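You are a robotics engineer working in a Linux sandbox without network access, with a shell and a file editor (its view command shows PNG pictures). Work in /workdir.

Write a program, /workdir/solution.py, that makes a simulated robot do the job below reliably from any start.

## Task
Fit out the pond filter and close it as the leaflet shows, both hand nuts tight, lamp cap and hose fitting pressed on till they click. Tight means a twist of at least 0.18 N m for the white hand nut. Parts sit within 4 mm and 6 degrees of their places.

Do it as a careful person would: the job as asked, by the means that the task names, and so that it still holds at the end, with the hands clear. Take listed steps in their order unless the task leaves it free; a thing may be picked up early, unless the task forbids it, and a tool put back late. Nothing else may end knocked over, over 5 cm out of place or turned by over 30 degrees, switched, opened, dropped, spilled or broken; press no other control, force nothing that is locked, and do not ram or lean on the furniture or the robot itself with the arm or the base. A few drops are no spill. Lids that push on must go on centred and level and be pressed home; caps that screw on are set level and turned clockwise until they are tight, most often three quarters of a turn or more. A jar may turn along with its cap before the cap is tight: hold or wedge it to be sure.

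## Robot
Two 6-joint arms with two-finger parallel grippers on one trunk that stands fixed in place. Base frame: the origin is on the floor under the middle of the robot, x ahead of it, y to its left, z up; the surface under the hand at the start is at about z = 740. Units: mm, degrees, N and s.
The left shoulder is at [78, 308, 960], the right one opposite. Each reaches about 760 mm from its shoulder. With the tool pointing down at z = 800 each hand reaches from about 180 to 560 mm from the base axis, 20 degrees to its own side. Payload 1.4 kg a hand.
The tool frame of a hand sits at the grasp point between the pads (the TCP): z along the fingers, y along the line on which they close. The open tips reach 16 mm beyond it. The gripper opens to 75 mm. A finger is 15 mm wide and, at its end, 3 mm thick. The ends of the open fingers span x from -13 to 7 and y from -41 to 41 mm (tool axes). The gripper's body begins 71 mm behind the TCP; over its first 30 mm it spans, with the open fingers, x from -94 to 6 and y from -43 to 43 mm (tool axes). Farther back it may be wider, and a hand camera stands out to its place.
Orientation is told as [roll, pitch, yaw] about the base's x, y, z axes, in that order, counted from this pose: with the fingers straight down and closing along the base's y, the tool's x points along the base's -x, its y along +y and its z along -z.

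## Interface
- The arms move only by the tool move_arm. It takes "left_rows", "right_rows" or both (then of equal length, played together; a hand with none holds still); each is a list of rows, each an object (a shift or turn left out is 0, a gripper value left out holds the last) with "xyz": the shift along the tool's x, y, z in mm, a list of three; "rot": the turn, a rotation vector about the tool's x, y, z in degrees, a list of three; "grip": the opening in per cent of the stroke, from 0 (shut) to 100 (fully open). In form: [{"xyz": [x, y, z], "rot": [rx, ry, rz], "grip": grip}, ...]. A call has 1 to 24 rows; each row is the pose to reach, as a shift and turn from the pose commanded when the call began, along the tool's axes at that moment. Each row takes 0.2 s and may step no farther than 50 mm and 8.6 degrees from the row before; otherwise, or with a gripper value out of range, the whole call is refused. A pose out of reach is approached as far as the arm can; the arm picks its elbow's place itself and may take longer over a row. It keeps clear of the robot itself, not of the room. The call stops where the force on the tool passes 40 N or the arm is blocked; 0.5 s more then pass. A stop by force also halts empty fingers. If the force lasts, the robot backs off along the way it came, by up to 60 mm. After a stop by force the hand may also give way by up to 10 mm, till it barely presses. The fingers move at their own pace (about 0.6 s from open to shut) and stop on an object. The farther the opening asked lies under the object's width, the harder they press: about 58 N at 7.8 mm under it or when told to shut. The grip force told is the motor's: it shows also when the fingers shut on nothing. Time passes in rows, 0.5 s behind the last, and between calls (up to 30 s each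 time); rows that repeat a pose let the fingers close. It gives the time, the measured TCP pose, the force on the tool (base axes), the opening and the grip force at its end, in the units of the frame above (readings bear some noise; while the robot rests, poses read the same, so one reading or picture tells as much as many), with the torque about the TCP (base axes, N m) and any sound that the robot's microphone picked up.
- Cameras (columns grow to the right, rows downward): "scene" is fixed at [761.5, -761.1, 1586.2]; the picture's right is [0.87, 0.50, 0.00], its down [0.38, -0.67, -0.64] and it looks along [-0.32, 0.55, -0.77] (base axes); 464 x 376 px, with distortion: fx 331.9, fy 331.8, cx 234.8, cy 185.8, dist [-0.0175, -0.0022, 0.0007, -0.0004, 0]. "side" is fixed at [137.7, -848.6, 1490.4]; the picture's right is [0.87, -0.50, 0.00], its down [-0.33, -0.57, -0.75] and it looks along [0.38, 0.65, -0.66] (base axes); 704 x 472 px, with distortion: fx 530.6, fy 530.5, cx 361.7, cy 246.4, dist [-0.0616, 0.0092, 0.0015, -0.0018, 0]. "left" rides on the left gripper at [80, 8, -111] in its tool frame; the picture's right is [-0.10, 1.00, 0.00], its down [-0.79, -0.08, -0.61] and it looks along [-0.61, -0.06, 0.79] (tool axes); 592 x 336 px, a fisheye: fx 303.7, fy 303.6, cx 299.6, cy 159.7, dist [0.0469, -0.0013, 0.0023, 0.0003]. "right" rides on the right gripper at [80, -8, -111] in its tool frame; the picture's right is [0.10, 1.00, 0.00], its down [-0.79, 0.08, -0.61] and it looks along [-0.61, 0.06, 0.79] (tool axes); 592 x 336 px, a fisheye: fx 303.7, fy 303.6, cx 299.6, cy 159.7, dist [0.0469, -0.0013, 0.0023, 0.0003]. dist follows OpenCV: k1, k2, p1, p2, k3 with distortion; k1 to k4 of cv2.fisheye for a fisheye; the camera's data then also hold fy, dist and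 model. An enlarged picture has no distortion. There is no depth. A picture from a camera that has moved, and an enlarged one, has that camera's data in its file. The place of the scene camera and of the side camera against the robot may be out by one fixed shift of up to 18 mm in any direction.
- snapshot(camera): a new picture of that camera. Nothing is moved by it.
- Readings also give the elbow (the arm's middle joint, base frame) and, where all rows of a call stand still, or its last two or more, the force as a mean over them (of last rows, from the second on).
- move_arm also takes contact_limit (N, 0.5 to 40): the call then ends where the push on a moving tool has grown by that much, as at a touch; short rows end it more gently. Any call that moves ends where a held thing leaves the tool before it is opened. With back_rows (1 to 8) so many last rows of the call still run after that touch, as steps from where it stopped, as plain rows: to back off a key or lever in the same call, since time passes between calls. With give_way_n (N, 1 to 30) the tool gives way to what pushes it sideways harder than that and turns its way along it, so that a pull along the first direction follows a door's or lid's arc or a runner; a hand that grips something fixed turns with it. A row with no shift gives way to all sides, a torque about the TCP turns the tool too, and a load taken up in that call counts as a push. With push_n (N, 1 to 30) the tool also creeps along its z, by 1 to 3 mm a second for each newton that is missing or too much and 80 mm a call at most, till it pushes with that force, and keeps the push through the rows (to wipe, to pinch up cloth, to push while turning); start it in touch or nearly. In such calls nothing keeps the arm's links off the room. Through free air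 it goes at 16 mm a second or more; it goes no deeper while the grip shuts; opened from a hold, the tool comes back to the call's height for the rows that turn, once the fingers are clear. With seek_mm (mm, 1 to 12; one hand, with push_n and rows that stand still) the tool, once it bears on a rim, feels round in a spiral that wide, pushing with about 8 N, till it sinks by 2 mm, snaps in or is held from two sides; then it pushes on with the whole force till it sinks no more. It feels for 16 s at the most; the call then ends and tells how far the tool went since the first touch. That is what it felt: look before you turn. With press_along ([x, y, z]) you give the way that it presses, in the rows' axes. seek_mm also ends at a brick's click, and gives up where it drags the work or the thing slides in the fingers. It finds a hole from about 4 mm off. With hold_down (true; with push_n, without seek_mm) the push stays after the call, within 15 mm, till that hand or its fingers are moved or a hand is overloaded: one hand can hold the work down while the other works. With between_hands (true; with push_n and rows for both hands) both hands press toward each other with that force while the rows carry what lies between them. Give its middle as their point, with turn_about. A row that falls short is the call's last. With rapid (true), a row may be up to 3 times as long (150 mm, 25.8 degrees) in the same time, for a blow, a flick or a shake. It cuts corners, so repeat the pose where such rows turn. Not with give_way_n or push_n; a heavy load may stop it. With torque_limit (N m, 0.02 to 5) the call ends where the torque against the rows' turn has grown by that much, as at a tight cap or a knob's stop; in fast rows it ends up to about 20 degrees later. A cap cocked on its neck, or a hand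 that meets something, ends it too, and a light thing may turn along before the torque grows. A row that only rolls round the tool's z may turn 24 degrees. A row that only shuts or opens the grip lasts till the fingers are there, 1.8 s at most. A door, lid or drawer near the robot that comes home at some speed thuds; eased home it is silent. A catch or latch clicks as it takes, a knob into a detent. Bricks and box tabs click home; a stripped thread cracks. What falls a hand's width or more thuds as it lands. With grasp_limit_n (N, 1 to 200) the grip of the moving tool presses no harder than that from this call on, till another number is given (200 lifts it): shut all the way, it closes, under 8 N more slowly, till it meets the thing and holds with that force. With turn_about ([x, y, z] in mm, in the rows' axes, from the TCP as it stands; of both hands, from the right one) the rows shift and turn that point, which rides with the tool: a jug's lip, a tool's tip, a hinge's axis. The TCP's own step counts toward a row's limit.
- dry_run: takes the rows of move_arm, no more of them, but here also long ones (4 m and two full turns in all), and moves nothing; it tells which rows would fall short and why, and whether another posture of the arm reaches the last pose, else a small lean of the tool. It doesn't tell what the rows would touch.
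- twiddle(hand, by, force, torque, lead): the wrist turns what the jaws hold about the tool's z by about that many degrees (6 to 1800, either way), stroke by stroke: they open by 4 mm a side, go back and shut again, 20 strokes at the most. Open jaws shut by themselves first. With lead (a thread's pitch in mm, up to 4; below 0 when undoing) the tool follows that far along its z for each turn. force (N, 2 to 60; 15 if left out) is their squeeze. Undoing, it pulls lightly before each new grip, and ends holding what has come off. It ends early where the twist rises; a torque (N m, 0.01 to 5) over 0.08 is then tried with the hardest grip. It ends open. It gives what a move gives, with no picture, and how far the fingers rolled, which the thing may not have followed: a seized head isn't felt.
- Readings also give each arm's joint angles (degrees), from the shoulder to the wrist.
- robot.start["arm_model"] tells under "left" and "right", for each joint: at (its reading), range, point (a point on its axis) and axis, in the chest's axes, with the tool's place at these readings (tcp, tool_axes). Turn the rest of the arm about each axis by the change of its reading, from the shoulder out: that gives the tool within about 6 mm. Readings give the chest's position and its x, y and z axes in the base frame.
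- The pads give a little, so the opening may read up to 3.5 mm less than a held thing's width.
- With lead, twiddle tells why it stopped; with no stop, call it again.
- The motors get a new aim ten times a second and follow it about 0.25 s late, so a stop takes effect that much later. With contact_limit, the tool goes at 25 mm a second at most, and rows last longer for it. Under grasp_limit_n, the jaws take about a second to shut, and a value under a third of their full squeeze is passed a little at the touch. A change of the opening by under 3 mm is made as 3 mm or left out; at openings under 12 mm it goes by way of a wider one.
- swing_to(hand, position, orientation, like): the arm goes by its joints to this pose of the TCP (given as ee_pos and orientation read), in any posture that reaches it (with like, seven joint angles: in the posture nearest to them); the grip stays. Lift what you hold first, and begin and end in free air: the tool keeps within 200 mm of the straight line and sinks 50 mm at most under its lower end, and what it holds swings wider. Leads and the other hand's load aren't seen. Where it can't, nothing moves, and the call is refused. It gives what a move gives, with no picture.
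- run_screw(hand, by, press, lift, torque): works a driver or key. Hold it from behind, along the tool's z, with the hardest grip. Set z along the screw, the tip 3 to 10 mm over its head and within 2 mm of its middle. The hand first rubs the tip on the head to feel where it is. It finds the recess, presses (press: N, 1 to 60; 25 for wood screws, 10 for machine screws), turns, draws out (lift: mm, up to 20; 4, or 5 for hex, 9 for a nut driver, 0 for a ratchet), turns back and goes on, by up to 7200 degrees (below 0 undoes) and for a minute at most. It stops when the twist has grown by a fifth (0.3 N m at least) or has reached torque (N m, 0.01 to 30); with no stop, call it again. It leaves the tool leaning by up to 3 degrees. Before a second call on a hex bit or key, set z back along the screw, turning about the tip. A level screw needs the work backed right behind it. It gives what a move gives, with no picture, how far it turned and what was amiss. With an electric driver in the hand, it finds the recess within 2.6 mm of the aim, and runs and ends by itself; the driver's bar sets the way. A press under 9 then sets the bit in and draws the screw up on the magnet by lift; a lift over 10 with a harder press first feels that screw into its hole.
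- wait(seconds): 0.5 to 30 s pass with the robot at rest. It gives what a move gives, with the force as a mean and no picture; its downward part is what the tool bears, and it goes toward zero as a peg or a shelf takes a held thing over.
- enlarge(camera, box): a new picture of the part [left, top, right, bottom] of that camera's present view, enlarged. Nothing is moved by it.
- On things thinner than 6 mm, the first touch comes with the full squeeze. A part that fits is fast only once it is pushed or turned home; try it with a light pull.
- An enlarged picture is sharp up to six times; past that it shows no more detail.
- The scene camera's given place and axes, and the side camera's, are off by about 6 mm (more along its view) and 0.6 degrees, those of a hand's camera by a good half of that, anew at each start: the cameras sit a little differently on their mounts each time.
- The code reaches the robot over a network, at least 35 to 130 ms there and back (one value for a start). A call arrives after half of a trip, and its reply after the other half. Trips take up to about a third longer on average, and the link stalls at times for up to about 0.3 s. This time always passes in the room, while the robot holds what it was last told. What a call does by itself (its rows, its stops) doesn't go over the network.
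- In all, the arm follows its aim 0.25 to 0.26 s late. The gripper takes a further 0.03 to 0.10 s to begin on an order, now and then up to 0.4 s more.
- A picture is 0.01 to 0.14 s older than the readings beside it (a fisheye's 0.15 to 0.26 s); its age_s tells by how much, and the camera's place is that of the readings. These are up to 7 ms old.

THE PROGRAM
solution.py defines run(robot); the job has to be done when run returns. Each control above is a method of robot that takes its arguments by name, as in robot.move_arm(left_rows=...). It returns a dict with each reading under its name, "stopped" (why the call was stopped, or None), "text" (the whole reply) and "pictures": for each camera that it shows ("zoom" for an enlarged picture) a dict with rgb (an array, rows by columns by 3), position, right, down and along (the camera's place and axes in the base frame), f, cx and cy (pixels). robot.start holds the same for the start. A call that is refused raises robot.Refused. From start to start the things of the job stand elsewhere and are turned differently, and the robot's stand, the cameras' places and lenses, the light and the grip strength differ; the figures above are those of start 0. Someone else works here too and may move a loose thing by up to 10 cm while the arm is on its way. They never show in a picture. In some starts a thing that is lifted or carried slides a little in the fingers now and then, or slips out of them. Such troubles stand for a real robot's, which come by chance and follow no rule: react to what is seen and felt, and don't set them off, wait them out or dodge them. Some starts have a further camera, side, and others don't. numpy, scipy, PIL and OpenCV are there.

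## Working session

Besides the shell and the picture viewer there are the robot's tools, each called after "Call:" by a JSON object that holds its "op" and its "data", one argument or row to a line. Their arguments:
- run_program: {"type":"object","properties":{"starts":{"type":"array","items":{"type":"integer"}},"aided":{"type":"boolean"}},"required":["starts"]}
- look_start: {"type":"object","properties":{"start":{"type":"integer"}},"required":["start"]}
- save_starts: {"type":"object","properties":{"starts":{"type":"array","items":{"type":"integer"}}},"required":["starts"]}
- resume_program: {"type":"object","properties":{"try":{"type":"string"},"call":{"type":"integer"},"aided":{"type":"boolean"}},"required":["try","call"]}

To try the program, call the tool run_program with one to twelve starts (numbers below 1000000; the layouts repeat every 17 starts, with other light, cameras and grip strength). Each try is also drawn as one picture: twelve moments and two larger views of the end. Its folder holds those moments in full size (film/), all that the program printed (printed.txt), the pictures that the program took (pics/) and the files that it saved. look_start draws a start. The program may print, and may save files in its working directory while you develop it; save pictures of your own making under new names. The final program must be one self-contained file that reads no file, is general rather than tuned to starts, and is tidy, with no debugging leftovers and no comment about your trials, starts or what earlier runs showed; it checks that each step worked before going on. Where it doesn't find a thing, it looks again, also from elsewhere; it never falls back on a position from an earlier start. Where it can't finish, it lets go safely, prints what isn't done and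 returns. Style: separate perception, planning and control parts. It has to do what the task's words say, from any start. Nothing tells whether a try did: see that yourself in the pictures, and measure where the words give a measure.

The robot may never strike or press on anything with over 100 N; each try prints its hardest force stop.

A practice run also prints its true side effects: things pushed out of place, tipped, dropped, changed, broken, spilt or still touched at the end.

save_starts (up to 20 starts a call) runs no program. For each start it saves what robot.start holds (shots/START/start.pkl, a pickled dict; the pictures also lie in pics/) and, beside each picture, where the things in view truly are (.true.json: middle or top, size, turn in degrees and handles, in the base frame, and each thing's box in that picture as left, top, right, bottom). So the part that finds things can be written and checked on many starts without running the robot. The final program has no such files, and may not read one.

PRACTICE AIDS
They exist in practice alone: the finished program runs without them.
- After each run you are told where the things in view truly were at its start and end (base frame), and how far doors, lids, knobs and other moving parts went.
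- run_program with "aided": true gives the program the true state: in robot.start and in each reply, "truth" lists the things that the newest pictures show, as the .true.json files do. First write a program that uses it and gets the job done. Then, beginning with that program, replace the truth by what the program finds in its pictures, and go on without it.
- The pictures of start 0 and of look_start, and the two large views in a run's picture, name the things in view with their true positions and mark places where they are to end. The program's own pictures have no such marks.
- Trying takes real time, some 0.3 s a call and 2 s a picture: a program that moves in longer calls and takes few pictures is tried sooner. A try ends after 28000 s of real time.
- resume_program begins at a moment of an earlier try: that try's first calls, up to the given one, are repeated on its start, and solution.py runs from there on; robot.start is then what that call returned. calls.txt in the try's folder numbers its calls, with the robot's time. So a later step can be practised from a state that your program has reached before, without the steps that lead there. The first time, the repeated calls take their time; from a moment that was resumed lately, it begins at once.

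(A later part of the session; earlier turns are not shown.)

```bash
cd /workdir; cat src/e_filter.py src/f_map.py
```

```text
# ======================================================================================
# Perception: the filter
# ======================================================================================

STATE_SIZE = 330


class Estimate:
    """A frame, and the step that it takes for each change of the filter's state."""

    def __init__(self, frame, slopes=None):
        self.frame = frame
        self.slopes = np.zeros((6, STATE_SIZE)) if slopes is None else slopes

    def __matmul__(self, other):
        return Estimate(self.frame @ other.frame, adjoint(inverse(other.frame)) @ self.slopes + other.slopes)

    def inverse(self):
        return Estimate(inverse(self.frame), -adjoint(self.frame) @ self.slopes)


class Unknown:
    """A frame or a vector that the filter estimates."""

    def __init__(self, value, span):
        self.value, self.span = value, span

    def estimate(self):
        result = Estimate(self.value)
        result.slopes[:, self.span] = np.eye(6)
        return result

    def correct(self, change):
        own = change[self.span]
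        self.value = nudged(self.value, own) if self.value.ndim == 2 else self.value + own


class Filter:
    """An extended Kalman filter over poses and calibration."""

    def __init__(self):
        self.covariance = np.zeros((STATE_SIZE, STATE_SIZE))
        self.unknowns = []

    def add(self, value, covariance):
        first = self.unknowns[-1].span.stop if self.unknowns else 0
        self.unknowns.append(Unknown(value, slice(first, first + len(covariance))))
        self.loosen(self.unknowns[-1].span, covariance)
        return self.unknowns[-1]

    def doubt(self, estimate):
        return estimate.slopes @ self.covariance @ estimate.slopes.T

    def loosen(self, span, covariance):
        self.covariance[span, span] += covariance

    def fade(self, span, share):
        self.covariance[span] *= share
        self.covariance[:, span] *= share

    def assign(self, unknown, estimate):
        shared, own = estimate.slopes @ self.covariance, self.doubt(estimate)
        self.covariance[unknown.span], self.covariance[:, unknown.span] = shared, shared.T
        self.covariance[unknown.span, unknown.span] = own
        unknown.value = estimate.frame

    def update(self, estimate, information, gradient, noise):
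        """Takes in a fit of the estimate that was made with its doubt and this noise as the prior."""
        shared = estimate.slopes @ self.covariance
        weight = np.linalg.solve(np.eye(6) + information @ (shared @ estimate.slopes.T + noise), information)
        self.covariance -= shared.T @ (weight + weight.T) @ shared / 2
        for unknown in self.unknowns:
            unknown.correct(gradient @ shared)


class Limb:
    """Where an arm truly is: its readings, corrected for each joint's offset, sag, play and drift."""

    DRIFT = 0.2 * DEG
    SAG = np.array([0, -0.4, 0, -1, -2, 0]) * DEG

    def __init__(self, name, start, kalman):
        self.name, self.filter = name, kalman
        self.chain = Chain(start["arm_model"][name], np.round(start["chest position"]))
        self.angles, self.play = None, np.zeros(6)
        deviations = np.r_[[2.0] * 6, (0, 0.5, 0.5, 0.8, 1, 1), [0.1] * 6, [self.DRIFT / DEG] * 6] * DEG
        self.errors = kalman.add(np.r_[np.zeros(6), self.SAG, np.zeros(12)], np.diag(deviations ** 2))
        self.read(start)
        told = inverse(self.chain.tool(self.angles)) @ Picture(start["pictures"][name]).told
        self.mount = kalman.add(told, spread(3, 0.3))

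    def read(self, reply):
        turn = Rotation.from_euler("xyz", reply[self.name + "_orientation"], degrees=True).as_matrix()
        told = pose(reply[self.name + "_ee_pos"], turn @ FINGERS_DOWN)
        self.readings, self.opening = list(reply[self.name + "_joint angles"]), reply[self.name + "_gripper_width"]
        self.move_to(self.chain.read(self.readings, told))

    def move_to(self, angles):
        if self.angles is not None:
            travel = angles - self.angles
            self.play = np.clip(self.play + travel / (0.15 * DEG), -1, 1)
            self.shake(np.exp(-(np.linalg.norm(travel) / (40 * DEG)) ** 0.6))
        self.angles = angles

    def shake(self, kept=0.3):
        """Forgets some of the drift, as after a move or a push."""
        drift = slice(self.errors.span.stop - 6, self.errors.span.stop)
        self.errors.value[-6:] *= kept
        self.filter.fade(drift, kept)
        self.filter.loosen(drift, np.eye(6) * self.DRIFT ** 2 * (1 - kept ** 2))

    def error_terms(self, angles):
        load = self.chain.levers(angles, HAND_WEIGHT_AT) / 300
        return np.hstack([np.eye(6), np.diag(load), np.diag(self.play), np.eye(6)])

    def true_angles(self, readings=None):
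        readings = self.angles if readings is None else readings
        return readings + self.error_terms(readings) @ self.errors.value

    def readings_for(self, angles):
        guess = angles - self.errors.value[:6]
        return angles - self.error_terms(guess) @ self.errors.value

    def room(self, postures):
        return self.chain.room(postures - self.errors.value[:6])

    def within_limits(self, postures):
        offset = self.true_angles() - self.angles
        offset[2] = 0
        return np.clip(postures, self.chain.limits[:, 0] + offset, self.chain.limits[:, 1] + offset)

    def estimate(self):
        angles = self.true_angles()
        result = Estimate(self.chain.tool(angles))
        result.slopes[:, self.errors.span] = self.chain.jacobian(angles) @ self.error_terms(self.angles)
        return result

    @property
    def frame(self):
        return self.chain.tool(self.true_angles())

    def bodies(self, posture=None):
        frames = self.chain.frames(self.true_angles() if posture is None else posture)
        return [(hand_shape(round(self.opening * 2) / 2), frames[6])] + [(LINK_SHAPES[k], frames[k]) for k in LINK_SHAPES]


# ======================================================================================
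# Perception: the map
# ======================================================================================

MODEL_NOISE = spread(0.15, 0.05)


class Thing:
    """One thing of the job. Its pose is kept relative to its holder: a limb, a thing or none."""

    def __init__(self, name, part, kalman):
        self.name, self.part, self.shape = name, part, part.shape
        self.unknown = kalman.add(np.eye(4), np.zeros((6, 6)))
        self.holder, self.placed, self.width, self.seen_at = None, False, 0.0, -np.inf

    @property
    def known(self):
        return self.placed and (self.holder.known if isinstance(self.holder, Thing) else True)

    def rides_on(self, other):
        return self.holder is other or (isinstance(self.holder, Thing) and self.holder.rides_on(other))

    def estimate(self):
        return self.holder.estimate() @ self.unknown.estimate() if self.holder else self.unknown.estimate()

    @property
    def frame(self):
        return self.holder.frame @ self.unknown.value if self.holder else self.unknown.value


def in_fingers(thing, lengths, angles):
    """Covariance of a held thing, from standard deviations at the pads, along the tool's axes."""
    to_thing = adjoint(inverse(thing.unknown.value) @ pose(PAD_MIDDLE))
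    return to_thing @ spread(lengths, angles) @ to_thing.T


def merit_of(picture, shape, fit, others):
    """The support of a fit's edges, less if the colours between them are wrong."""
    return fit.support * min(1, agreement(picture, shape, fit.frame, others)[0] / 0.6)


class Map:
    """All that is known about the things, the arms and the latest pictures."""

    def __init__(self, start, parts):
        self.filter = Filter()
        self.limbs = {name: Limb(name, start, self.filter) for name in ("left", "right")}
        self.things = {name: Thing(name, part, self.filter) for name, part in parts.items()}
        self.cameras = collections.deque(self.filter.add(np.eye(4), np.zeros((6, 6))) for _ in range(14))
        self.picture_count = 0

    def other(self, limb):
        return next(other for other in self.limbs.values() if other is not limb)

    def picture(self, limb, data):
        """Takes in a picture that the limb has just taken. It can be used until fourteen more have come."""
        picture = Picture(data)
        self.cameras.rotate()
        self.picture_count += 1
        picture.camera, picture.limb = self.cameras[0], limb
        self.filter.assign(picture.camera, limb.estimate() @ limb.mount.estimate())
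        picture.hand = limb.bodies()[0][0]
        picture.robot = [(TRUNK, np.eye(4))] + self.other(limb).bodies()
        picture.balance(self.bodies(picture))
        return picture

    def bodies(self, picture, without=None, riders=True):
        result = [(thing.shape, thing.frame) for thing in self.things.values()
                  if thing.known and thing is not without and (riders or not thing.rides_on(without))]
        if not self.things["table"].known:
            result.append((BARE_TABLE, np.eye(4)))
        result.append((picture.hand, picture.frame @ inverse(picture.limb.mount.value)))
        return result + picture.robot

    def whole(self, thing):
        """The shape of a thing together with all that rides on it."""
        shape = thing.shape
        for rider in self.things.values():
            if rider.placed and rider.rides_on(thing):
                shape = shape.joined(rider.shape, inverse(thing.frame) @ rider.frame)
        return shape

    def put(self, thing, frame, covariance, holder=None):
        self.filter.assign(thing.unknown, Estimate(frame))
        self.filter.loosen(thing.unknown.span, covariance)
        thing.holder, thing.placed = holder, True

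    def hand_over(self, thing, holder, covariance):
        estimate = holder.estimate().inverse() @ thing.estimate() if holder else thing.estimate()
        self.filter.assign(thing.unknown, estimate)
        self.filter.loosen(thing.unknown.span, covariance)
        thing.holder = holder

    def clamp(self, thing, limb, tool):
        """Gives a thing to a hand whose fingers have shut on it: they centre it and square it up."""
        free = np.array([1, 0, 1, 0, 1, 0])
        held = limb.estimate().inverse() @ thing.estimate() @ Estimate(tool)
        held = Estimate(nudged(np.eye(4), step_between(np.eye(4), held.frame) * free), held.slopes * free[:, None])
        self.filter.assign(thing.unknown, held @ Estimate(inverse(tool)))
        thing.holder = limb
        self.filter.loosen(thing.unknown.span, in_fingers(thing, (0.8, 0.4, 0.8), (0.7, 1.0, 0.7)))

    def take_in(self, thing, estimate, fit):
        thing.seen_at = self.picture_count
        self.filter.update(estimate, fit.information, fit.gradient, MODEL_NOISE)

    def pin(self, estimate, frame, covariance):
        """Takes in that an estimate lies near a frame, as a touch tells."""
        gradient = np.linalg.solve(self.filter.doubt(estimate) + covariance, step_between(estimate.frame, frame))
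        self.filter.update(estimate, np.linalg.inv(covariance), gradient, np.zeros((6, 6)))

    def observe(self, picture, thing, shape=None, least=0.55):
        """Fits a thing in a picture and, if the edges bear the fit out, corrects the map by it."""
        estimate = picture.camera.estimate().inverse() @ thing.estimate()
        others = self.bodies(picture, thing, riders=shape is None or shape is thing.shape)
        fit = Fit(picture, shape or thing.shape, thing.frame, self.filter.doubt(estimate) + MODEL_NOISE, others)
        if fit.support > least:
            self.take_in(thing, estimate, fit)
        return fit

    def track(self, picture, thing, usual, unusual, alert=0.85, least=0.55):
        """Observes a thing that has moved by the usual covariance or, if that fits badly, by the unusual one.

        Tells whether it was found; None if too little of it shows.
        """
        estimate = picture.camera.estimate().inverse() @ thing.estimate()
        others, prior = self.bodies(picture, thing), self.filter.doubt(estimate) + MODEL_NOISE
        if agreement(picture, thing.shape, thing.frame, others)[1] < 500:
            return None

        def attempt(moved):
            fit = Fit(picture, thing.shape, thing.frame, prior + moved, others)
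            return merit_of(picture, thing.shape, fit, others), fit, moved

        best = attempt(usual)
        if best[1].count == 0:
            return None
        if best[0] < alert and unusual is not None:
            other = attempt(unusual)
            best = other if other[0] > max(best[0] + 0.06 + 12 / (other[1].count + 1), 0.65) else best
        merit, fit, moved = best
        note("track", picture, thing, fit, merit, moved is unusual)
        if merit > least:
            self.filter.loosen(thing.unknown.span, moved)
            self.take_in(thing, estimate, fit)
        return bool(merit > least)

    def relocate(self, picture, thing, guesses, covariance):
        """Moves a thing on the map to the guess that a picture bears out best. Tells whether one is borne out."""
        others = self.bodies(picture, thing)
        fits = [Fit(picture, thing.shape, guess, covariance + MODEL_NOISE, others) for guess in guesses]
        merits = [merit_of(picture, thing.shape, fit, others) * min(1, fit.count / 60) for fit in fits]
        note("relocate", np.round(merits, 2), step_between(thing.frame, fits[np.argmax(merits)].frame))
        if max(merits) < 0.58:
            return False
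        thing.unknown.value = thing.unknown.value @ inverse(thing.frame) @ fits[np.argmax(merits)].frame
        return bool(self.track(picture, thing, covariance, None))

    def observe_in(self, pictures, thing, shape=None):
        """Observes a thing in several pictures, beginning with the one that shows most of it."""
        areas = [agreement(picture, thing.shape, thing.frame, self.bodies(picture, thing))[1] for picture in pictures]
        return [self.observe(pictures[k], thing, shape) for k in np.argsort(areas)[::-1][:6] if areas[k] > 150]

    def observe_fingers(self, picture):
        """Finds out how the camera sits on its hand."""
        estimate = picture.limb.mount.estimate().inverse()
        fit = Fit(picture, picture.hand, picture.frame @ estimate.frame, self.filter.doubt(estimate) + MODEL_NOISE, [])
        if fit.support > 0.85:
            self.filter.update(estimate, fit.information / 4, fit.gradient, MODEL_NOISE)
        return fit.support > 0.85
```

```bash
cd /workdir; cat src/g_search.py src/h_tasks.py src/j_rig.py
```

```text
# ======================================================================================
# Perception: searching for things
# ======================================================================================

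CELL = np.array([6.0, 6.0, 9.0])
LEVELS = 13


def resting(frame, shift, yaw, lean=0.2):
    """Covariance of a thing that rests on something level, in the thing's own axes."""
    turn = np.kron(np.eye(2), frame[:3, :3])
    return turn.T @ spread((shift, shift, 0.3), (lean, lean, yaw)) @ turn


def agreement(picture, shape, frame, others):
    """How well the colours fit where the picture should show the shape, and how many pixels that is."""
    corners = apply(inverse(picture.frame) @ frame, shape.corners)
    pixels = picture.pixels(corners)
    low, high = np.clip(pixels.min(0), 0, picture.size - 1), np.clip(pixels.max(0), 0, picture.size - 1)
    if (high - low).min() < 4 or corners[:, 2].max() < 30:
        return 0.0, 0.0
    pixels = low + picture.grid(20) / picture.size * (high - low)
    _, material, _, owner = picture.cast([(shape, frame)] + others, pixels)
    own = (owner == 0) & (material != ANY)
    if own.sum() < 6:
        return 0.0, 0.0
    fits = likeness(picture.sample(picture.rgb, pixels[None, own])[0], material[own])
    shares = np.bincount(material[own])[material[own]] ** -0.5
    return float(np.average(np.minimum(fits / 0.6, 1), weights=shares)), own.mean() * (high - low).prod()


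def judge(world, pictures, thing, frame, most=3):
    """The merit of a guess at a resting thing's pose, once it is fitted in the pictures that show most of it."""
    shape = world.whole(thing)
    others = {picture: world.bodies(picture, thing, riders=False) for picture in pictures}
    areas = {picture: agreement(picture, shape, frame, others[picture])[1] for picture in pictures}
    best = [picture for picture in sorted(areas, key=areas.get, reverse=True)[:most] if areas[picture] > 150]
    merits, own = [], resting(frame, 4 + shape.radius / 25, 7 * thing.part.has_heading(frame)) + MODEL_NOISE
    for picture in best:
        camera = world.filter.doubt(picture.camera.estimate().inverse() @ Estimate(frame))
        fit = Fit(picture, shape, frame, own + camera, others[picture])
        merits.append(fit.support * agreement(picture, shape, fit.frame, others[picture])[0])
    return np.average(merits, weights=[areas[picture] ** 0.5 for picture in best]) if best else 0.0


@functools.lru_cache(maxsize=32)
def template(shape, rest_number):
    """Points with materials and weights: for the resting shape's inside and, below zero, for the air round it."""
    rng, rest = np.random.default_rng(0), shape.rests[rest_number]
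    corners = apply(rest, shape.corners)
    points = rng.uniform(corners.min(0) - (18, 18, 0), corners.max(0) + (18, 18, 0), (30000, 3))
    points = points[points[:, 2] < LEVELS * CELL[2]]
    local, materials = apply(inverse(rest), points), np.full(len(points), ANY)
    for solid in shape.solids:
        materials[solid.distance(local) < 0] = MATERIAL_INDEX[solid.material]
    gaps = Solid(corners, "any").distance(points)
    air = np.flatnonzero((gaps > 7) & (gaps < 18))
    rows = []
    for material in set(materials) - {ANY}:
        own = np.flatnonzero(materials == material)
        own = own[:int(60 * (len(own) / (materials != ANY).sum()) ** 0.5)]
        if len(own) > 3:
            nearest = np.linalg.norm(points[air[:1500], None] - points[own], axis=2).argmin(0)
            rows += [(points[own], material, 1.0), (points[air[nearest]], material, -0.7)]
    total = sum(len(some) for some, _, weight in rows if weight > 0)
    return [(some, material, weight / total) for some, material, weight in rows]


class Sight:
    """A coarse copy of a picture, with what the map expects in it and where a grid's points fall."""

    COUNT = 197

    def __init__(self, picture, points, bodies):
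        self.picture, self.pixels = picture, picture.grid(self.COUNT)
        self.colours = cv2.resize(picture.rgb, (self.COUNT,) * 2, interpolation=cv2.INTER_AREA).reshape(-1, 3)
        self.depth, self.novelty = np.full(len(self.pixels), np.inf), np.full(len(self.pixels), 0.5)
        local = apply(inverse(picture.frame), points).astype(np.float32)
        pixels = picture.pixels(local)
        cells = np.clip(pixels / picture.size * self.COUNT, 0, self.COUNT - 1).astype(np.int32)
        self.index = cells[:, 1] * self.COUNT + cells[:, 0]
        self.distance = np.where(picture.shows(pixels) & (local[:, 2] > 30), np.linalg.norm(local, axis=1), 1e9)
        self.expect(bodies)

    def expect(self, bodies):
        depth, material, _, _ = self.picture.cast(bodies, self.pixels)
        nearer = depth < self.depth
        self.depth[nearer] = depth[nearer]
        self.novelty[nearer] = np.where(material[nearer] == ANY, 0.5,
                                        1 - 0.8 * likeness(self.colours[nearer], material[nearer]))
        self.weight = ((self.distance < np.minimum(self.depth[self.index] + 4, 1e4)) * 400 / self.distance).astype("f4")

    def evidence(self, material):
        return (likeness(self.colours, material) * self.novelty).astype("f4")[self.index] * self.weight


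class Search:
    """Looks in some pictures for things that rest on the table, between two of its corners."""

    def __init__(self, world, pictures, low=(90, -760), high=(900, 760), floor=TABLE_Z):
        self.world, self.pictures = world, pictures
        self.origin = np.r_[low, floor]
        self.counts = np.r_[np.subtract(high, low) / CELL[:2] + 1, LEVELS].astype(int)
        points = self.origin + (np.indices(self.counts).reshape(3, -1).T + (0, 0, 0.5)) * CELL
        self.sights = [Sight(picture, points, world.bodies(picture)) for picture in pictures]

    def volume(self, material):
        total = sum(sight.evidence(material) for sight in self.sights)
        return ((total + 0.03) / (sum(sight.weight for sight in self.sights) + 0.3)).reshape(self.counts)

    def proposals(self, part, shape, rest_numbers, count=4):
        """The likeliest poses, the best first."""
        margin = int(2 * shape.radius / CELL[0]) + 5
        volumes, found = {}, []
        for number in rest_numbers:
            rest = shape.rests[number]
            yaws = part.distinct_yaws(rest)
            scores = np.zeros((len(yaws), *self.counts[:2]), "f4")
            for points, material, weight in template(shape, number):
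                if material not in volumes:
                    volumes[material] = np.pad(self.volume(material).transpose(2, 0, 1),
                                               ((0, 0), (margin, margin), (margin, margin)))
                for score, turn in zip(scores, turns(Z, yaws)):
                    for i, j, k in np.floor(points @ turn.T / CELL + (margin + 0.5, margin + 0.5, 0)).astype(int):
                        score += weight * volumes[material][k, i:i + self.counts[0], j:j + self.counts[1]]
            for _ in range(count):
                which, i, j = np.unravel_index(scores.argmax(), scores.shape)
                found.append((scores[which, i, j], upright(self.origin + CELL * (i, j, 0), yaws[which]) @ rest))
                alike = abs(wrapped(yaws - yaws[which])) < 50 * DEG
                scores[alike, max(i - 4, 0):i + 5, max(j - 4, 0):j + 5] = -1
        found.sort(key=lambda entry: -entry[0])
        return [frame for score, frame in found if score > max(0.06, 0.6 * found[0][0])][:2 * count]

    def best(self, thing, rest_numbers=(0,)):
        """The merit and the pose of the proposal that fits best."""
        shape = self.world.whole(thing)
        judged = [(judge(self.world, self.pictures, thing, frame), frame)
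                  for frame in self.proposals(thing.part, shape, rest_numbers)]
        thing.merits = [round(entry[0], 2) for entry in judged]
        return max(judged, key=lambda entry: entry[0], default=(0, None))

    def enter(self, thing, frame):
        shape = self.world.whole(thing)
        self.world.put(thing, frame, resting(frame, 7 + shape.radius / 25, 8 * thing.part.has_heading(frame)))
        self.world.observe_in(self.pictures, thing, shape)
        for sight in self.sights:
            sight.expect([(shape, thing.frame)])

    def find(self, thing, rest_numbers=(0,), least=0.5):
        """Puts a thing that isn't on the map where it fits best, if it fits well enough anywhere."""
        merit, frame = self.best(thing, rest_numbers)
        if merit > least:
            self.enter(thing, frame)
        return merit > least

    def find_table(self):
        """Finds the table by its far and its right edge, where the wood ends. Tells whether its edges agree."""
        wood = sum(likeness(sight.colours, MATERIAL_INDEX["wood"])[sight.index] * sight.weight
                   for sight in self.sights).reshape(self.counts)[..., 0]
        seen = sum(sight.weight for sight in self.sights).reshape(self.counts)[..., 0]
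        table, step = self.world.things["table"], np.r_[[1.0] * 6, [-1.0] * 6]
        edges = []
        for axis, sign in ((0, -1), (1, 1)):
            profile = wood.sum(1 - axis) / (seen.sum(1 - axis) + 1)
            rise = sign * np.convolve(profile, step, "valid")
            half = slice(len(rise) * 2 // 3, None) if sign < 0 else slice(0, len(rise) // 4)
            edges.append(self.origin[axis] + CELL[axis] * (np.arange(len(rise))[half][rise[half].argmax()] + 5.5))
        frame = upright((edges[0] - TABLE_SIZE[0] / 2, edges[1] + TABLE_SIZE[1] / 2, TABLE_Z))
        self.world.put(table, frame, spread((10, 10, 0.1), (0.02, 0.02, 1.5)))
        fits = self.world.observe_in(self.pictures, table)
        return bool(fits) and np.median([fit.support for fit in fits]) > 0.5


def turn_if_reversed(world, pictures, thing):
    """Turns a thing end for end on the map if the pictures bear that out better."""
    merits = np.zeros(2)
    for picture in pictures:
        others = world.bodies(picture, thing)
        for k, frame in enumerate((thing.frame, thing.frame @ upright((0, 0, 0), np.pi))):
            colours, area = agreement(picture, thing.shape, frame, others)
            if area > 1000:
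                merits[k] += colours * Fit(picture, thing.shape, frame, spread(1, 0.3), others).support * area ** 0.5
    thing.flip = (merits / merits.max()).round(2)
    if merits[1] > merits[0]:
        world.filter.assign(thing.unknown, thing.unknown.estimate() @ Estimate(upright((0, 0, 0), np.pi)))


def find_tank(world, pictures):
    """Looks for the tank in single pictures, as the arms may not be calibrated yet, and tries it in all."""
    tank, found = world.things["tank"], []
    greens = [likeness(picture.rgb[::8, ::8], MATERIAL_INDEX["tank"]).mean() for picture in pictures]
    for k in np.argsort(greens)[::-1][:5]:
        search = Search(world, [pictures[k]])
        merit, frame = search.best(tank)
        if merit > 0.55:
            found.append((min(merit, judge(world, pictures, tank, frame, 5) + 0.1), search, frame))
        if found and found[-1][0] > 0.85:
            break
    merit, search, frame = max(found, key=lambda entry: entry[0], default=(0, None, None))
    if merit > 0.62:
        search.enter(tank, frame)
        for limb in sorted(world.limbs.values(), key=lambda limb: limb is not search.pictures[0].limb):
            world.observe_in([picture for picture in pictures if picture.limb is limb], tank, world.whole(tank))
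        turn_if_reversed(world, pictures, tank)
    return tank.known


def review(world, pictures, lost, middle, stations=()):
    """Finds a lost thing near a place or at one of the stations, and whatever else has been moved there."""
    lost.placed, moved = False, []
    for thing in world.things.values():
        if thing.known and not thing.holder and thing.name != "table":
            sight = max(agreement(picture, thing.shape, thing.frame, world.bodies(picture, thing))[1] for picture in pictures)
            if sight > 12 * thing.shape.radius + 200 and judge(world, pictures, thing, thing.frame) < 0.42:
                moved.append(thing)
    for thing in moved:
        thing.placed = False
    search = Search(world, pictures, middle[:2] - 260, middle[:2] + 260)
    for thing in moved:
        if not search.find(thing, thing.part.rest_numbers, 0.55):
            thing.placed = True
    options = [(judge(world, pictures, lost, station.frame) + 0.05, station.holder, station.frame) for station in stations]
    merit, frame = search.best(lost, lost.part.rest_numbers)
    merit, holder, frame = max(options + [(merit, None, frame)], key=lambda option: option[0])
    note("review", [thing.name for thing in moved], [round(option[0], 2) for option in options], lost.merits, frame)
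    if merit > 0.52:
        search.enter(lost, frame)
        world.hand_over(lost, holder, spread(0.3, 0.3))
    if world.things["tank"] in moved + [lost] and world.things["tank"].placed:
        turn_if_reversed(world, pictures, world.things["tank"])
    return lost.placed


def chart(world, pictures, thorough=False):
    """Looks in the pictures for all that isn't on the map yet; if thorough, also for what has fallen over."""
    things = world.things
    if not (pictures and (things["tank"].known or find_tank(world, pictures))):
        return
    search = Search(world, pictures, high=(980, 760))
    for thing in things.values():
        if not thing.placed and thing is not things["table"]:
            search.find(thing, thing.part.rest_numbers if thorough or thing.name == "hose fitting" else (0,))
    if not things["table"].known:
        things["table"].placed = search.find_table() or thorough


def seats(things):
    """The leaflet's steps in their order: each part with its station."""
    tank, lid = things["tank"], things["lid"]

    def inside(x, y, *gates, push=6.0):
        return Station(tank, pose((x, y, FLOOR)), RIM - FLOOR + 14, gates, push, 2)

    slot, bay = ((100, 2, 0.7), (89, 0.5, 3)), ((100, 2, 1), (89, 0.7, 3))
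    pin, socket = ((100, 2.5, 2.5), (28, 0.8, 0.8)), ((100, 3, 2), (12, 0.7, 0.7))
    return {"yellow divider": inside(DIVIDER_XS[0], 0, *slot), "white divider": inside(DIVIDER_XS[1], 0, *slot),
            **{f"brush {k + 1}": inside(INLET_X, y, *pin, push=10) for k, y in enumerate((ROW_Y, -ROW_Y, 0))},
            **{colour + " pad": inside(x, 0, *bay) for colour, x in zip(("blue", "red", "green"), PAD_XS)},
            "standpipe": inside(OUTLET_X, 0, (100, 3, 3), (13, 0.6, 0.6), push=20),
            "purple cartridge": inside(OUTLET_X, ROW_Y, *socket), "orange cartridge": inside(OUTLET_X, -ROW_Y, *socket),
            "lid": Station(tank, pose(Z * RIM), 34, ((STUD_TOP - RIM, 0.5, 0.5),), 6, 2),
            **{f"nut {k + 1}": Station(tank, pose((x, 0, THREAD_TOP)), 24, ((STUD_TOP - THREAD_TOP, 0.5, 0.5),), 4, 2)
               for k, x in enumerate(both(STUD_X))},
            "lamp": Station(lid, pose((OUTLET_X, 0, -76.6)), 105, ((81.6, 0.5, 0.5), (11, 0.7, 0.7)), 4, 2),
            "hose fitting": Station(lid, pose((INLET_X, 0, 0.2)), 28, ((12, 0.5, 0.5),), 42, 5, True),
            "lamp cap": Station(lid, pose((OUTLET_X, 0, 5)), 38, ((23.4, 1.5, 1.5), (11, 0.5, 0.5)), 16, 5, True)}


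def spare_stations(things, name):
    """Raised places where a hand can leave a part to take it anew: across the open tank, or on the closed lid."""
    if name == "lid":
        yaws = np.arange(0, 360, 15) * DEG
        return [Station(things["tank"], upright(Z * RIM, yaw), 34) for yaw in yaws if abs(np.sin(yaw)) > 0.7]
    if name == "hose fitting":
        return [Station(things["lid"], pose((x, y, 5)), 35, care=0.7) for x in (-118, -62, 52, 118) for y in both(35)]
    return []


# ======================================================================================
# Control: both arms and their cameras
# ======================================================================================

# Place, heading and tilt of the left hand; the right hand takes their mirror images.
PARK = (270, 380, 1050, -10, 15)
SURVEY = (PARK, (300, 150, 1030, -70, 5), (430, 80, 1030, -45, 20), (420, 210, 1050, -15, 20), (490, 340, 1040, 0, 28))
SECOND_SURVEY = ((250, 460, 1020, 25, 5), (250, 250, 990, -40, 0), (380, 30, 1015, -65, 22), (520, 160, 1040, -20, 33),
                 (440, 420, 1040, 25, 20))
WIDE_BOX = [80, 0, 520, 190]


class Rig:
    """Moves the arms through free air and takes the pictures."""

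    def __init__(self, robot, world):
        self.robot, self.world = robot, world
        self.arms = {limb: Arm(robot, world, limb) for limb in world.limbs.values()}
        self.lenses = {limb: robot.start["pictures"][name] for name, limb in world.limbs.items()}

    @staticmethod
    def posture(limb, x, y, z, yaw, tilt):
        side = np.sign(limb.chain.base[1])
        return limb.chain.solve(tool_pose((x, side * y, z), side * yaw * DEG, tilt * DEG))

    def shoot(self, limb, points=None):
        box = WIDE_BOX if points is None else fisheye_box(self.lenses[limb], limb.frame @ limb.mount.value, points)
        return self.world.picture(limb, self.robot.enlarge(camera=limb.name, box=box)["pictures"]["zoom"])

    def move(self, limb, posture, opening=None):
        """Takes an arm to a posture. False if there is no free way."""
        space, arm = Space(self.world, limb, opening), self.arms[limb]
        for clearance, speed in ((26, 1.0), (15, 0.6), (7, 0.35)):
            path = space.path(posture, clearance)
            if path is not None:
                arm.wake()
                arm.follow(path, speed, opening)
                return True
        return False

    def park(self, limb):
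        posture = self.posture(limb, *PARK)
        return abs(limb.true_angles() - posture).max() < 5 * DEG or self.move(limb, posture)

    def go(self, limb, postures, opening=None):
        """Takes an arm to the first of the postures. The other arm makes way for all of them."""
        space = Space(self.world, limb, opening)
        space.bodies = []
        if space.clearance(np.array(postures)).min() < 28 or not self.move(limb, postures[0], opening):
            if not (self.park(self.world.other(limb)) and self.move(limb, postures[0], opening)):
                raise Trouble("there is no free way")

    def view(self, limb, points, **wishes):
        """Brings a hand's camera to where it sees the points."""
        postures = viewpoint(self.world, limb, points, **wishes)
        return any(abs(posture - limb.true_angles()).max() < 1e-6 or self.move(limb, posture) for posture in postures)

    def look_round(self, middle, count):
        """Pictures of the surroundings of a place, from several sides."""
        points = middle + np.array([(x, y, z) for x in both(110) for y in both(110) for z in (0, 70)])
        pictures, sights = [], []
        limbs = sorted(self.arms, key=lambda limb: np.linalg.norm(limb.chain.base - middle))
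        for limb in (limbs[0], limbs[0], limbs[1], limbs[0], limbs[1])[:count]:
            if self.view(limb, points, unlike=sights, distance=320):
                pictures.append(self.shoot(limb, points))
                sights.append(middle - pictures[-1].frame[:3, 3])
        return pictures

    def survey(self, stations=SURVEY):
        pictures = []
        for limb in self.arms:
            for station in stations:
                if self.move(limb, self.posture(limb, *station)):
                    pictures.append(self.shoot(limb))
                    self.world.observe_fingers(pictures[-1])
            self.park(limb)
        return pictures
```

```bash
cd /workdir; cat src/h_plan.py
```

```text
# ======================================================================================
# Planning: free space and paths
# ======================================================================================

JOINT_ROOM = 3.5 * DEG


class Space:
    """Tells how far an arm, with what it carries, keeps clear of everything else."""

    FAR, ARM_GAP, TRUNK_GAP = 40.0, 15.0, 4.0

    def __init__(self, world, limb, opening=None, without=(), loaded=True, alone=False):
        self.limb, self.chain = limb, limb.chain
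        self.balls = hand_balls(round(limb.opening if opening is None else opening))
        self.bodies = [(TRUNK, np.eye(4))]
        for thing in world.things.values():
            if thing.holder is limb and loaded:
                cloud = apply(thing.unknown.value, thing.shape.cloud)
                self.balls = np.vstack([self.balls, np.c_[cloud, np.ones(len(cloud))]])
            elif thing.known and thing.holder is not limb and thing not in without:
                self.bodies.append((thing.shape, thing.frame))
        self.other_arm = [] if alone else world.other(limb).bodies()

    def clearance(self, postures):
        """The least gap in each posture. The robot keeps off its trunk by its readings, so these count as well."""
        true = np.reshape(postures, (-1, 6))
        told = self.chain.tool(true + self.limb.angles - self.limb.true_angles())
        hand = self.balls[:, :3] @ told[:, :3, :3].swapaxes(1, 2) + told[:, None, :3, 3]
        gaps = self.gaps(true)
        near = hand[..., 0].min(1) < TRUNK.high[0] + self.FAR
        if near.any():
            to_trunk = TRUNK.distance(hand[near].reshape(-1, 3)).reshape(near.sum(), -1) - self.balls[:, 3]
            gaps[near] = np.minimum(gaps[near], to_trunk.min(1) - self.TRUNK_GAP)
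        return gaps.reshape(np.shape(postures)[:-1])

    def gaps(self, postures):
        frames = self.chain.frames(postures)
        groups = {6: self.balls, **LINK_BALLS}
        radii = np.tile(np.concatenate([balls[:, 3] for balls in groups.values()]), len(frames))
        centres = np.concatenate([balls[:, :3] @ frames[:, k, :3, :3].swapaxes(1, 2) + frames[:, k, None, :3, 3]
                                  for k, balls in groups.items()], axis=1).reshape(-1, 3)
        gaps = np.full(len(centres), self.FAR)
        reach = (radii + self.FAR + self.ARM_GAP)[:, None]
        lows, highs = (centres - reach).T.copy(), (centres + reach).T.copy()
        for number, (shape, frame) in enumerate(self.other_arm + self.bodies):
            corners = apply(frame, shape.corners)
            near = np.ones(len(centres), bool)
            for axis in range(3):
                near &= (lows[axis] < corners[:, axis].max()) & (highs[axis] > corners[:, axis].min())
            if near.any():
                distances = shape.distance(apply(inverse(frame), centres[near])) - radii[near]
                gaps[near] = np.minimum(gaps[near], distances - self.ARM_GAP * (number < len(self.other_arm)))
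        return gaps.reshape(len(frames), -1).min(1)

    def travel(self, starts, ends):
        """About how far the parts of the arm move between postures."""
        return np.linalg.norm((np.asarray(ends) - starts) * (520, 480, 420, 330, 260, 170), axis=-1)

    def path(self, goal, wanted):
        """Postures that lead from the present one to the goal through free air, or None."""
        ends = np.array([self.limb.true_angles(), goal])
        at_ends = np.minimum(self.clearance(ends) - 1.5, wanted)

        def is_free(start, end):
            postures = np.linspace(start, end, int(self.travel(start, end) / 14) + 2)
            needed = (at_ends + 0.25 * np.maximum(self.travel(ends, postures[:, None]) - 10, 0)).min(1)
            return (self.clearance(postures) > np.minimum(needed, wanted)).all()

        if is_free(*ends):
            return [goal]
        nodes = np.vstack([self.raised(ends[0]), self.raised(ends[1]), roaming_postures(self.limb)[:150]])
        nodes = np.vstack([ends, nodes[self.clearance(nodes) > 0.7 * wanted]])
        lengths = self.travel(nodes[:, None], nodes) + 40
        checked = set()
        for _ in range(250):
            route = cheapest_route(lengths)
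            if route is None:
                return None
            for a, b in zip(route, route[1:]):
                if (a, b) not in checked and not is_free(nodes[a], nodes[b]):
                    lengths[a, b] = lengths[b, a] = np.inf
                    break
                checked.add((a, b))
            else:
                return list(nodes[route[1:]])
        return None

    def raised(self, posture):
        """Postures above the given one and drawn back from it."""
        tool = self.chain.tool(posture)
        inward = unit((self.chain.base - tool[:3, 3]) * (1, 1, 0))
        tools = [shifted(tool, up * Z + back * inward) for up in (25, 60, 110, 170, 230) for back in (0, 40, 110)]
        lifted = [posture - np.array([0, shoulder, 0, wrist, 0, 0]) * DEG for shoulder in (6, 14, 25) for wrist in (0, -12)]
        postures = np.vstack([self.chain.solve(np.array(tools)), lifted])
        return postures[self.limb.room(postures) > JOINT_ROOM]


def cheapest_route(costs):
    """The nodes from node 0 to node 1, or None."""
    totals, before = dijkstra(costs, indices=0, return_predecessors=True)
    route = [1]
    while np.isfinite(totals[1]) and route[0] != 0:
        route.insert(0, before[route[0]])
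    return route if route[0] == 0 else None


@functools.lru_cache(maxsize=2)
def roaming_postures(limb):
    """Postures spread over the air above the table, to pass through or to look from."""
    rng, tools = np.random.default_rng(1), []
    for _ in range(9000):
        place = rng.uniform((190, -560, 880), (680, 560, 1130))
        outward = np.arctan2(*(place - limb.chain.base)[1::-1])
        tools.append(tool_pose(place, outward + rng.uniform(-95, 95) * DEG, rng.uniform(-25, 55) * DEG))
    postures = limb.chain.solve(np.array(tools))
    return postures[(limb.chain.room(postures) > 9 * DEG) & (abs(postures[:, 0]) < 75 * DEG)]


def viewpoint(world, limb, points, hidden=(), keep_off=(), unlike=(), distance=260.0):
    """A posture from which the hand's camera sees the points well, and not along the directions given."""
    postures = np.vstack([limb.true_angles(), roaming_postures(limb)])
    cameras = limb.chain.tool(postures) @ limb.mount.value
    middle = np.mean(points, axis=0)
    rays = middle - cameras[:, :3, 3]
    right, down, along = np.einsum("na,nab->bn", unit(rays), cameras[:, :3, :3])
    space = Space(world, limb)
    space.other_arm += keep_off
    costs = (2 * np.log(np.linalg.norm(rays, axis=1) / distance) ** 2 + space.travel(postures[0], postures) / 2500
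             + 1.5 * right ** 2 + 3 * (down + 0.15) ** 2 + 2 * (unit(rays)[:, 2] + 0.7) ** 2
             + sum(2.5 * np.maximum(unit(rays) @ unit(way), 0.1) ** 2 + (unit(rays) @ unit(way)) ** 2 for way in unlike))
    costs[(along < 0.5) | (abs(right) > 0.65) | (abs(down) > 0.4)] = np.inf
    some = np.argsort(costs)[:400]
    some = some[np.isfinite(costs[some]) & (space.clearance(postures[some]) > 30)][:50]
    bodies = [(thing.shape, thing.frame) for thing in world.things.values() if thing.known and thing not in hidden]
    bodies += world.other(limb).bodies()
    for k in some:
        rays = points - cameras[k, :3, 3]
        own = [(limb.bodies()[0][0], cameras[k] @ inverse(limb.mount.value))]
        depth = cast(own + bodies, cameras[k, :3, 3], unit(rays))[0]
        costs[k] += 5 * np.mean(depth < np.linalg.norm(rays, axis=1) - 4)
    return postures[some[np.argsort(costs[some])[:4]]]


# ======================================================================================
# Planning: grasps and transfers
# ======================================================================================

GAP, LEAST_GAP = 5, 3

Grasp = collections.namedtuple("Grasp", "tool width cost")

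# How a hand comes at a thing: the share of the usual clearance that it keeps and the gap at each open finger.
# In a cramped place it may pinch with its very tips, and be swivelled out of line with the thing.
Style = collections.namedtuple("Style", "reserve gap cramped swivel", defaults=(False, 0))
ROOMY, SNUG = Style(1, GAP), Style(0.6, LEAST_GAP)
CRAMPED = [Style(0.55, gap, True, swivel * DEG) for swivel in range(-45, 46, 9) for gap in (3, 6, 11)]
Leg = collections.namedtuple("Leg", "limb grasp tool destination style", defaults=[ROOMY])


class Station:
    """Where a thing can be taken or left, in its holder's frame, and how far it goes straight up to be free.

    Gates are the heights over the station at which the thing enters a narrow place, each with the
    play that there is along x and y. Push is the force with which the fingers seat it.
    Care weighs against a slanted hand.
    """

    def __init__(self, holder, local, lift=45.0, gates=(), push=0.0, care=1.0, clicks=False):
        self.holder, self.local, self.lift, self.gates = holder, local, lift, gates
        self.push, self.care, self.clicks = push, care, clicks

    @property
    def frame(self):
        return self.holder.frame @ self.local if self.holder else self.local


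@functools.lru_cache(maxsize=None)
def grasps_of(part, cramped=False):
    """The hand's poses, in the part's frame, in which nothing but the pads touches the part."""
    result = []
    for hold in (*part.holds, *part.pinches * cramped):
        balls = hand_balls(hold.width + 6)
        for tilt in np.arange(-180, 180, 7.5) * DEG if hold.frame[2, 2] > 0.9 else [0.0]:
            for retreat in np.clip((0, 1.5, 3, 5), hold.retreat, None):
                tool = hold.frame @ tool_pose((0, 0, 0), 0, tilt) @ pose(-PAD_MIDDLE - retreat * Z)
                if (part.shape.distance(apply(tool, balls[:, :3])) - balls[:, 3]).min() > 2:
                    result.append(Grasp(tool, hold.width, hold.cost + retreat / 4))
                    break
    return result


def grasp_on(thing):
    """The grasp in which a thing is held now."""
    return Grasp(inverse(thing.unknown.value), thing.width, 0)


def strain(limb, postures, tools, care, least_room):
    """How awkward postures are for exact work; infinite where the arm can't take them."""
    room = limb.room(postures)
    lean = np.arccos(np.clip(-tools[..., 2, 2], -1, 1))
    costs = care * (lean / (32 * DEG)) ** 2 + (postures[..., 4] / (55 * DEG)) ** 2 + np.maximum(0, 1.5 - room / (10 * DEG))
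    return np.where(room > least_room, costs + 0.3 * (postures[..., 5] / (100 * DEG)) ** 2, np.inf)


def swivelled(tools, angle):
    """Hand poses turned about the vertical through their pads."""
    result = tools @ pose(PAD_MIDDLE)
    result[..., :3, :3] = rotation(Z * angle) @ result[..., :3, :3]
    return result @ pose(-PAD_MIDDLE)


def opening_for(width, style):
    return min(width + 2 * style.gap, STROKE - 1)


class Access:
    """What each grasp costs an arm at a station. Until it is checked, only the arm's reach and the table count."""

    def __init__(self, world, limb, thing, station, grasps, style):
        self.world, self.limb, self.station, self.style = world, limb, station, style
        self.thing, self.ignored = thing, [] if style.cramped else [thing]
        self.widths = np.array([grasp.width for grasp in grasps])
        twins = thing.part.twins_among(72) if style.cramped else thing.part.twins
        self.tools = swivelled(station.frame @ twins @ np.array([grasp.tool for grasp in grasps])[:, None], style.swivel)
        balls = np.array([hand_balls(opening_for(width, style)).T for width in self.widths])
        lowest = (self.tools[..., 2, :3] @ balls[:, :3] - balls[:, None, 3]).min(-1) + self.tools[..., 2, 3]
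        above = lowest > TABLE_Z + 3.5 * style.reserve - 2
        self.all_costs = np.full(above.shape, np.inf)
        self.all_costs[above] = self.reach(self.tools[above], 0) + 0.3 * self.reach(self.tools[above], station.lift)
        self.expected = 3 * np.maximum(0, 1 - (lowest - TABLE_Z) / 9)
        self.checked = False

    def lifted(self, tools, height):
        return tools + np.multiply.outer(height, pose(Z) - np.eye(4))

    def reach(self, tools, height):
        tools = self.lifted(tools, height)
        return strain(self.limb, self.limb.chain.solve(tools), tools, self.station.care, JOINT_ROOM * self.style.reserve)

    @property
    def costs(self):
        return (self.all_costs + self.expected * (not self.checked)).min(1)

    def tool(self, number):
        return self.tools[number, self.all_costs[number].argmin()]

    def check(self):
        self.checked = True
        self.all_costs[self.all_costs > self.all_costs.min() + 20] = np.inf
        self.weigh_clearance(True, np.zeros(1), 0)
        self.all_costs[self.all_costs.argsort(1).argsort(1) >= 7] = np.inf
        for opened in (True, False):
            self.weigh_clearance(opened, np.linspace(0, self.station.lift, int(self.station.lift / 14) + 2), 1)

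    def weigh_clearance(self, opened, heights, weight):
        needed = self.style.reserve * (3.5 + 4 * heights / heights.max(initial=1)) - 2
        for width in set(self.widths):
            chosen = np.isfinite(self.all_costs) & (self.widths == width)[:, None]
            if chosen.any():
                opening, ignored = (opening_for(width, self.style), self.ignored) if opened else (width, [self.thing])
                space = Space(self.world, self.limb, opening, ignored, loaded=False, alone=True)
                gaps = space.clearance(self.limb.chain.solve(self.lifted(self.tools[chosen][:, None], heights)))
                tight = 1.5 * np.maximum(0, 1 - gaps.min(1) / 9) + np.maximum(0, 1 - gaps[:, -1] / 20)
                tight += 3 * self.style.cramped * np.maximum(0, 3 - gaps.min(1))
                self.all_costs[chosen] += np.where((gaps > needed).all(1), weight * tight, np.inf)


def bother(world, thing, station, style):
    """What the cheapest grasp at a station costs."""
    grasps, costs = grasps_of(thing.part, style.cramped), []
    for limb in world.limbs.values():
        access = Access(world, limb, thing, station, grasps, style)
        access.check()
        costs += list(access.costs + [grasp.cost for grasp in grasps])
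    return min(costs) + abs(style.swivel) / (15 * DEG)


def is_handy(world, thing):
    """Tells whether a hand gets at a lying thing with room to spare, also once it has rolled a little."""
    frame = thing.frame
    apex = frame[:3, 3] + frame[:3, 2] * np.clip((TABLE_Z - frame[2, 3]) / frame[2, 2], -200, 200)
    stations = [Station(None, upright(apex, angle) @ pose(-apex) @ frame) for angle in (0, *both(30 * DEG))]
    return all(bother(world, thing, station, ROOMY) < np.inf for station in stations)


def free_spots(world, thing, rest_numbers):
    """Stations on the table, away from its edges and from other things."""
    table, shape = world.things["table"], thing.shape
    half = TABLE_SIZE / 2 - 45
    places = apply(table.frame, np.mgrid[-half[0]:half[0]:15, -half[1]:half[1]:15, 0:1].reshape(3, -1).T)
    bodies = [(other.shape, other.frame) for other in world.things.values()
              if other.known and other not in (thing, table)] + [(TRUNK, np.eye(4))]

    def room(points):
        edge = (TABLE_SIZE / 2 - abs(apply(inverse(table.frame), points)[:, :2])).min(1)
        return np.min([edge] + [body.distance(apply(inverse(frame), points)) for body, frame in bodies], axis=0)

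    reaches = np.array([np.linalg.norm((places - limb.chain.base)[:, :2], axis=1) for limb in world.limbs.values()])
    rooms = np.minimum(room(places + 10 * Z), room(places + 100 * Z))
    stations = []
    for reach in (reaches.max(0), *reaches):
        merits = np.minimum(rooms, shape.radius + 35) - abs(reach - 360) / 8
        for _ in range(5):
            place = places[merits.argmax()]
            merits[np.linalg.norm(places - place, axis=1) < 60] = -np.inf
            for rest in (shape.rests[number] for number in rest_numbers):
                centred = shifted(rest, -apply(rest, shape.centre) * (1, 1, 0))
                for yaw in thing.part.distinct_yaws(rest, 30):
                    frame = upright(place, yaw) @ centred
                    if room(apply(frame, shape.cloud)).min() > 18:
                        stations.append(Station(None, frame))
    return stations


def first_leg(world, thing, source, target, extra, style, fickleness):
    """The first move of the cheapest way from source to target, if need be with rests between. Or None.

    Fickleness adds chance to the costs, so that a way that has failed is not tried again and again.
    """
    grasps, later = grasps_of(thing.part, style.cramped), SNUG if style.cramped else style
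    limbs = list(world.limbs.values())
    if thing.holder in limbs:
        grasps = [grasp_on(thing)] + grasps
    own_costs = np.tile([grasp.cost + 5.0 for grasp in grasps], len(limbs))
    stations, accesses, best = [source, target], [], (np.inf, None)
    lying = abs(source.frame[2, 2] - 1) > 0.1
    for widen in (list, lambda: [*extra, *free_spots(world, thing, range(min(2, len(thing.shape.rests)) if lying else 1))]):
        stations += widen()
        accesses += [[Access(world, limb, thing, station, grasps, style if station is source else later) for limb in limbs]
                     for station in stations[len(accesses):]]
        for access in accesses[0] if thing.holder in limbs else ():
            access.checked, access.all_costs[:] = True, np.inf
            access.all_costs[0, 0] = 0 if access.limb is thing.holder else np.inf
        for _ in range(200):
            costs = np.array([np.concatenate([access.costs for access in row]) for row in accesses])
            costs += np.random.default_rng(fickleness).uniform(0, 2 * fickleness, costs.shape)
            legs = np.array([(costs + row + own_costs).min(1) for row in costs])
            if style.cramped and target.gates:
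                legs[0, 1] = np.inf
            route = cheapest_route(legs)
            if route is None:
                break
            choices = [(costs[a] + costs[b] + own_costs).argmin() for a, b in zip(route, route[1:])]
            needed = [accesses[k][choice // len(grasps)] for choice, *pair in zip(choices, route, route[1:]) for k in pair]
            if all(access.checked for access in needed):
                number = choices[0] % len(grasps)
                best = (legs[route[:-1], route[1:]].sum(),
                        Leg(needed[0].limb, grasps[number], needed[0].tool(number), stations[route[1]], style))
                thing.route = [(limbs[c // len(grasps)].name, stations[k].frame[:3, 3].round(),
                                round(np.degrees(np.arccos(-accesses[k][c // len(grasps)].tool(c % len(grasps))[2, 2]))))
                               for c, k in zip(choices, route[1:])], round(best[0], 1)
                break
            for access in needed:
                if not access.checked:
                    access.check()
        if best[0] < 11:
            break
    return best[1]


def next_leg(world, thing, source, target, setbacks=0):
    """The first move toward the target, in the roomiest style that gets there. Or None."""

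    def styles():
        yield from (ROOMY, SNUG)
        if not (source.holder or thing.holder):
            rng = np.random.default_rng(setbacks)
            costs = {style: bother(world, thing, source, style) + rng.uniform(0, setbacks) for style in CRAMPED}
            yield from sorted((style for style in CRAMPED if costs[style] < np.inf), key=costs.get)[:5]

    extra = spare_stations(world.things, thing.name)
    legs = (first_leg(world, thing, source, target, extra, style, max(0, setbacks - 1)) for style in styles())
    return next(filter(None, legs), None)


def screwing_leg(world, nut, station):
    """The arm and the grasp for turning a nut on its stud, and how far that arm can swing to either side.

    The hand heads away from its shoulder. There the big joints hardly move, so their friction hides no twist.
    """
    swings, options = np.arange(0, 91, 10) * DEG, []
    for limb, grasp in itertools.product(world.limbs.values(), grasps_of(nut.part)):
        if abs(grasp.tool[1, 1] - 1) > 1e-3 or grasp.tool[2, 2] > -0.6:
            continue
        outward = np.arctan2(*(station.frame[:3, 3] - limb.chain.base)[1::-1])
        tools = np.array([[upright(station.frame[:3, 3], outward + yaw) @ grasp.tool for yaw in both(swing)]
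                          for swing in swings])
        postures = limb.chain.solve(tools)
        good = limb.room(postures) > np.where(swings > 31 * DEG, 3 * JOINT_ROOM, JOINT_ROOM)[:, None]
        if good[:3].all():
            good &= Space(world, limb, grasp.width + 2 * GAP, [nut], alone=True).clearance(postures) > 3
            reach = swings[np.cumprod(good.all(1)).sum() - 1] * good[0].all()
            cost = grasp.cost + strain(limb, postures[0, 0], tools[0, 0], 3, 0) + 1 / (reach + 1e-3)
            options.append((cost, Leg(limb, grasp, tools[0, 0], station), reach))
    return min(options, key=lambda option: option[0], default=(0, None, 0))[1:]
```

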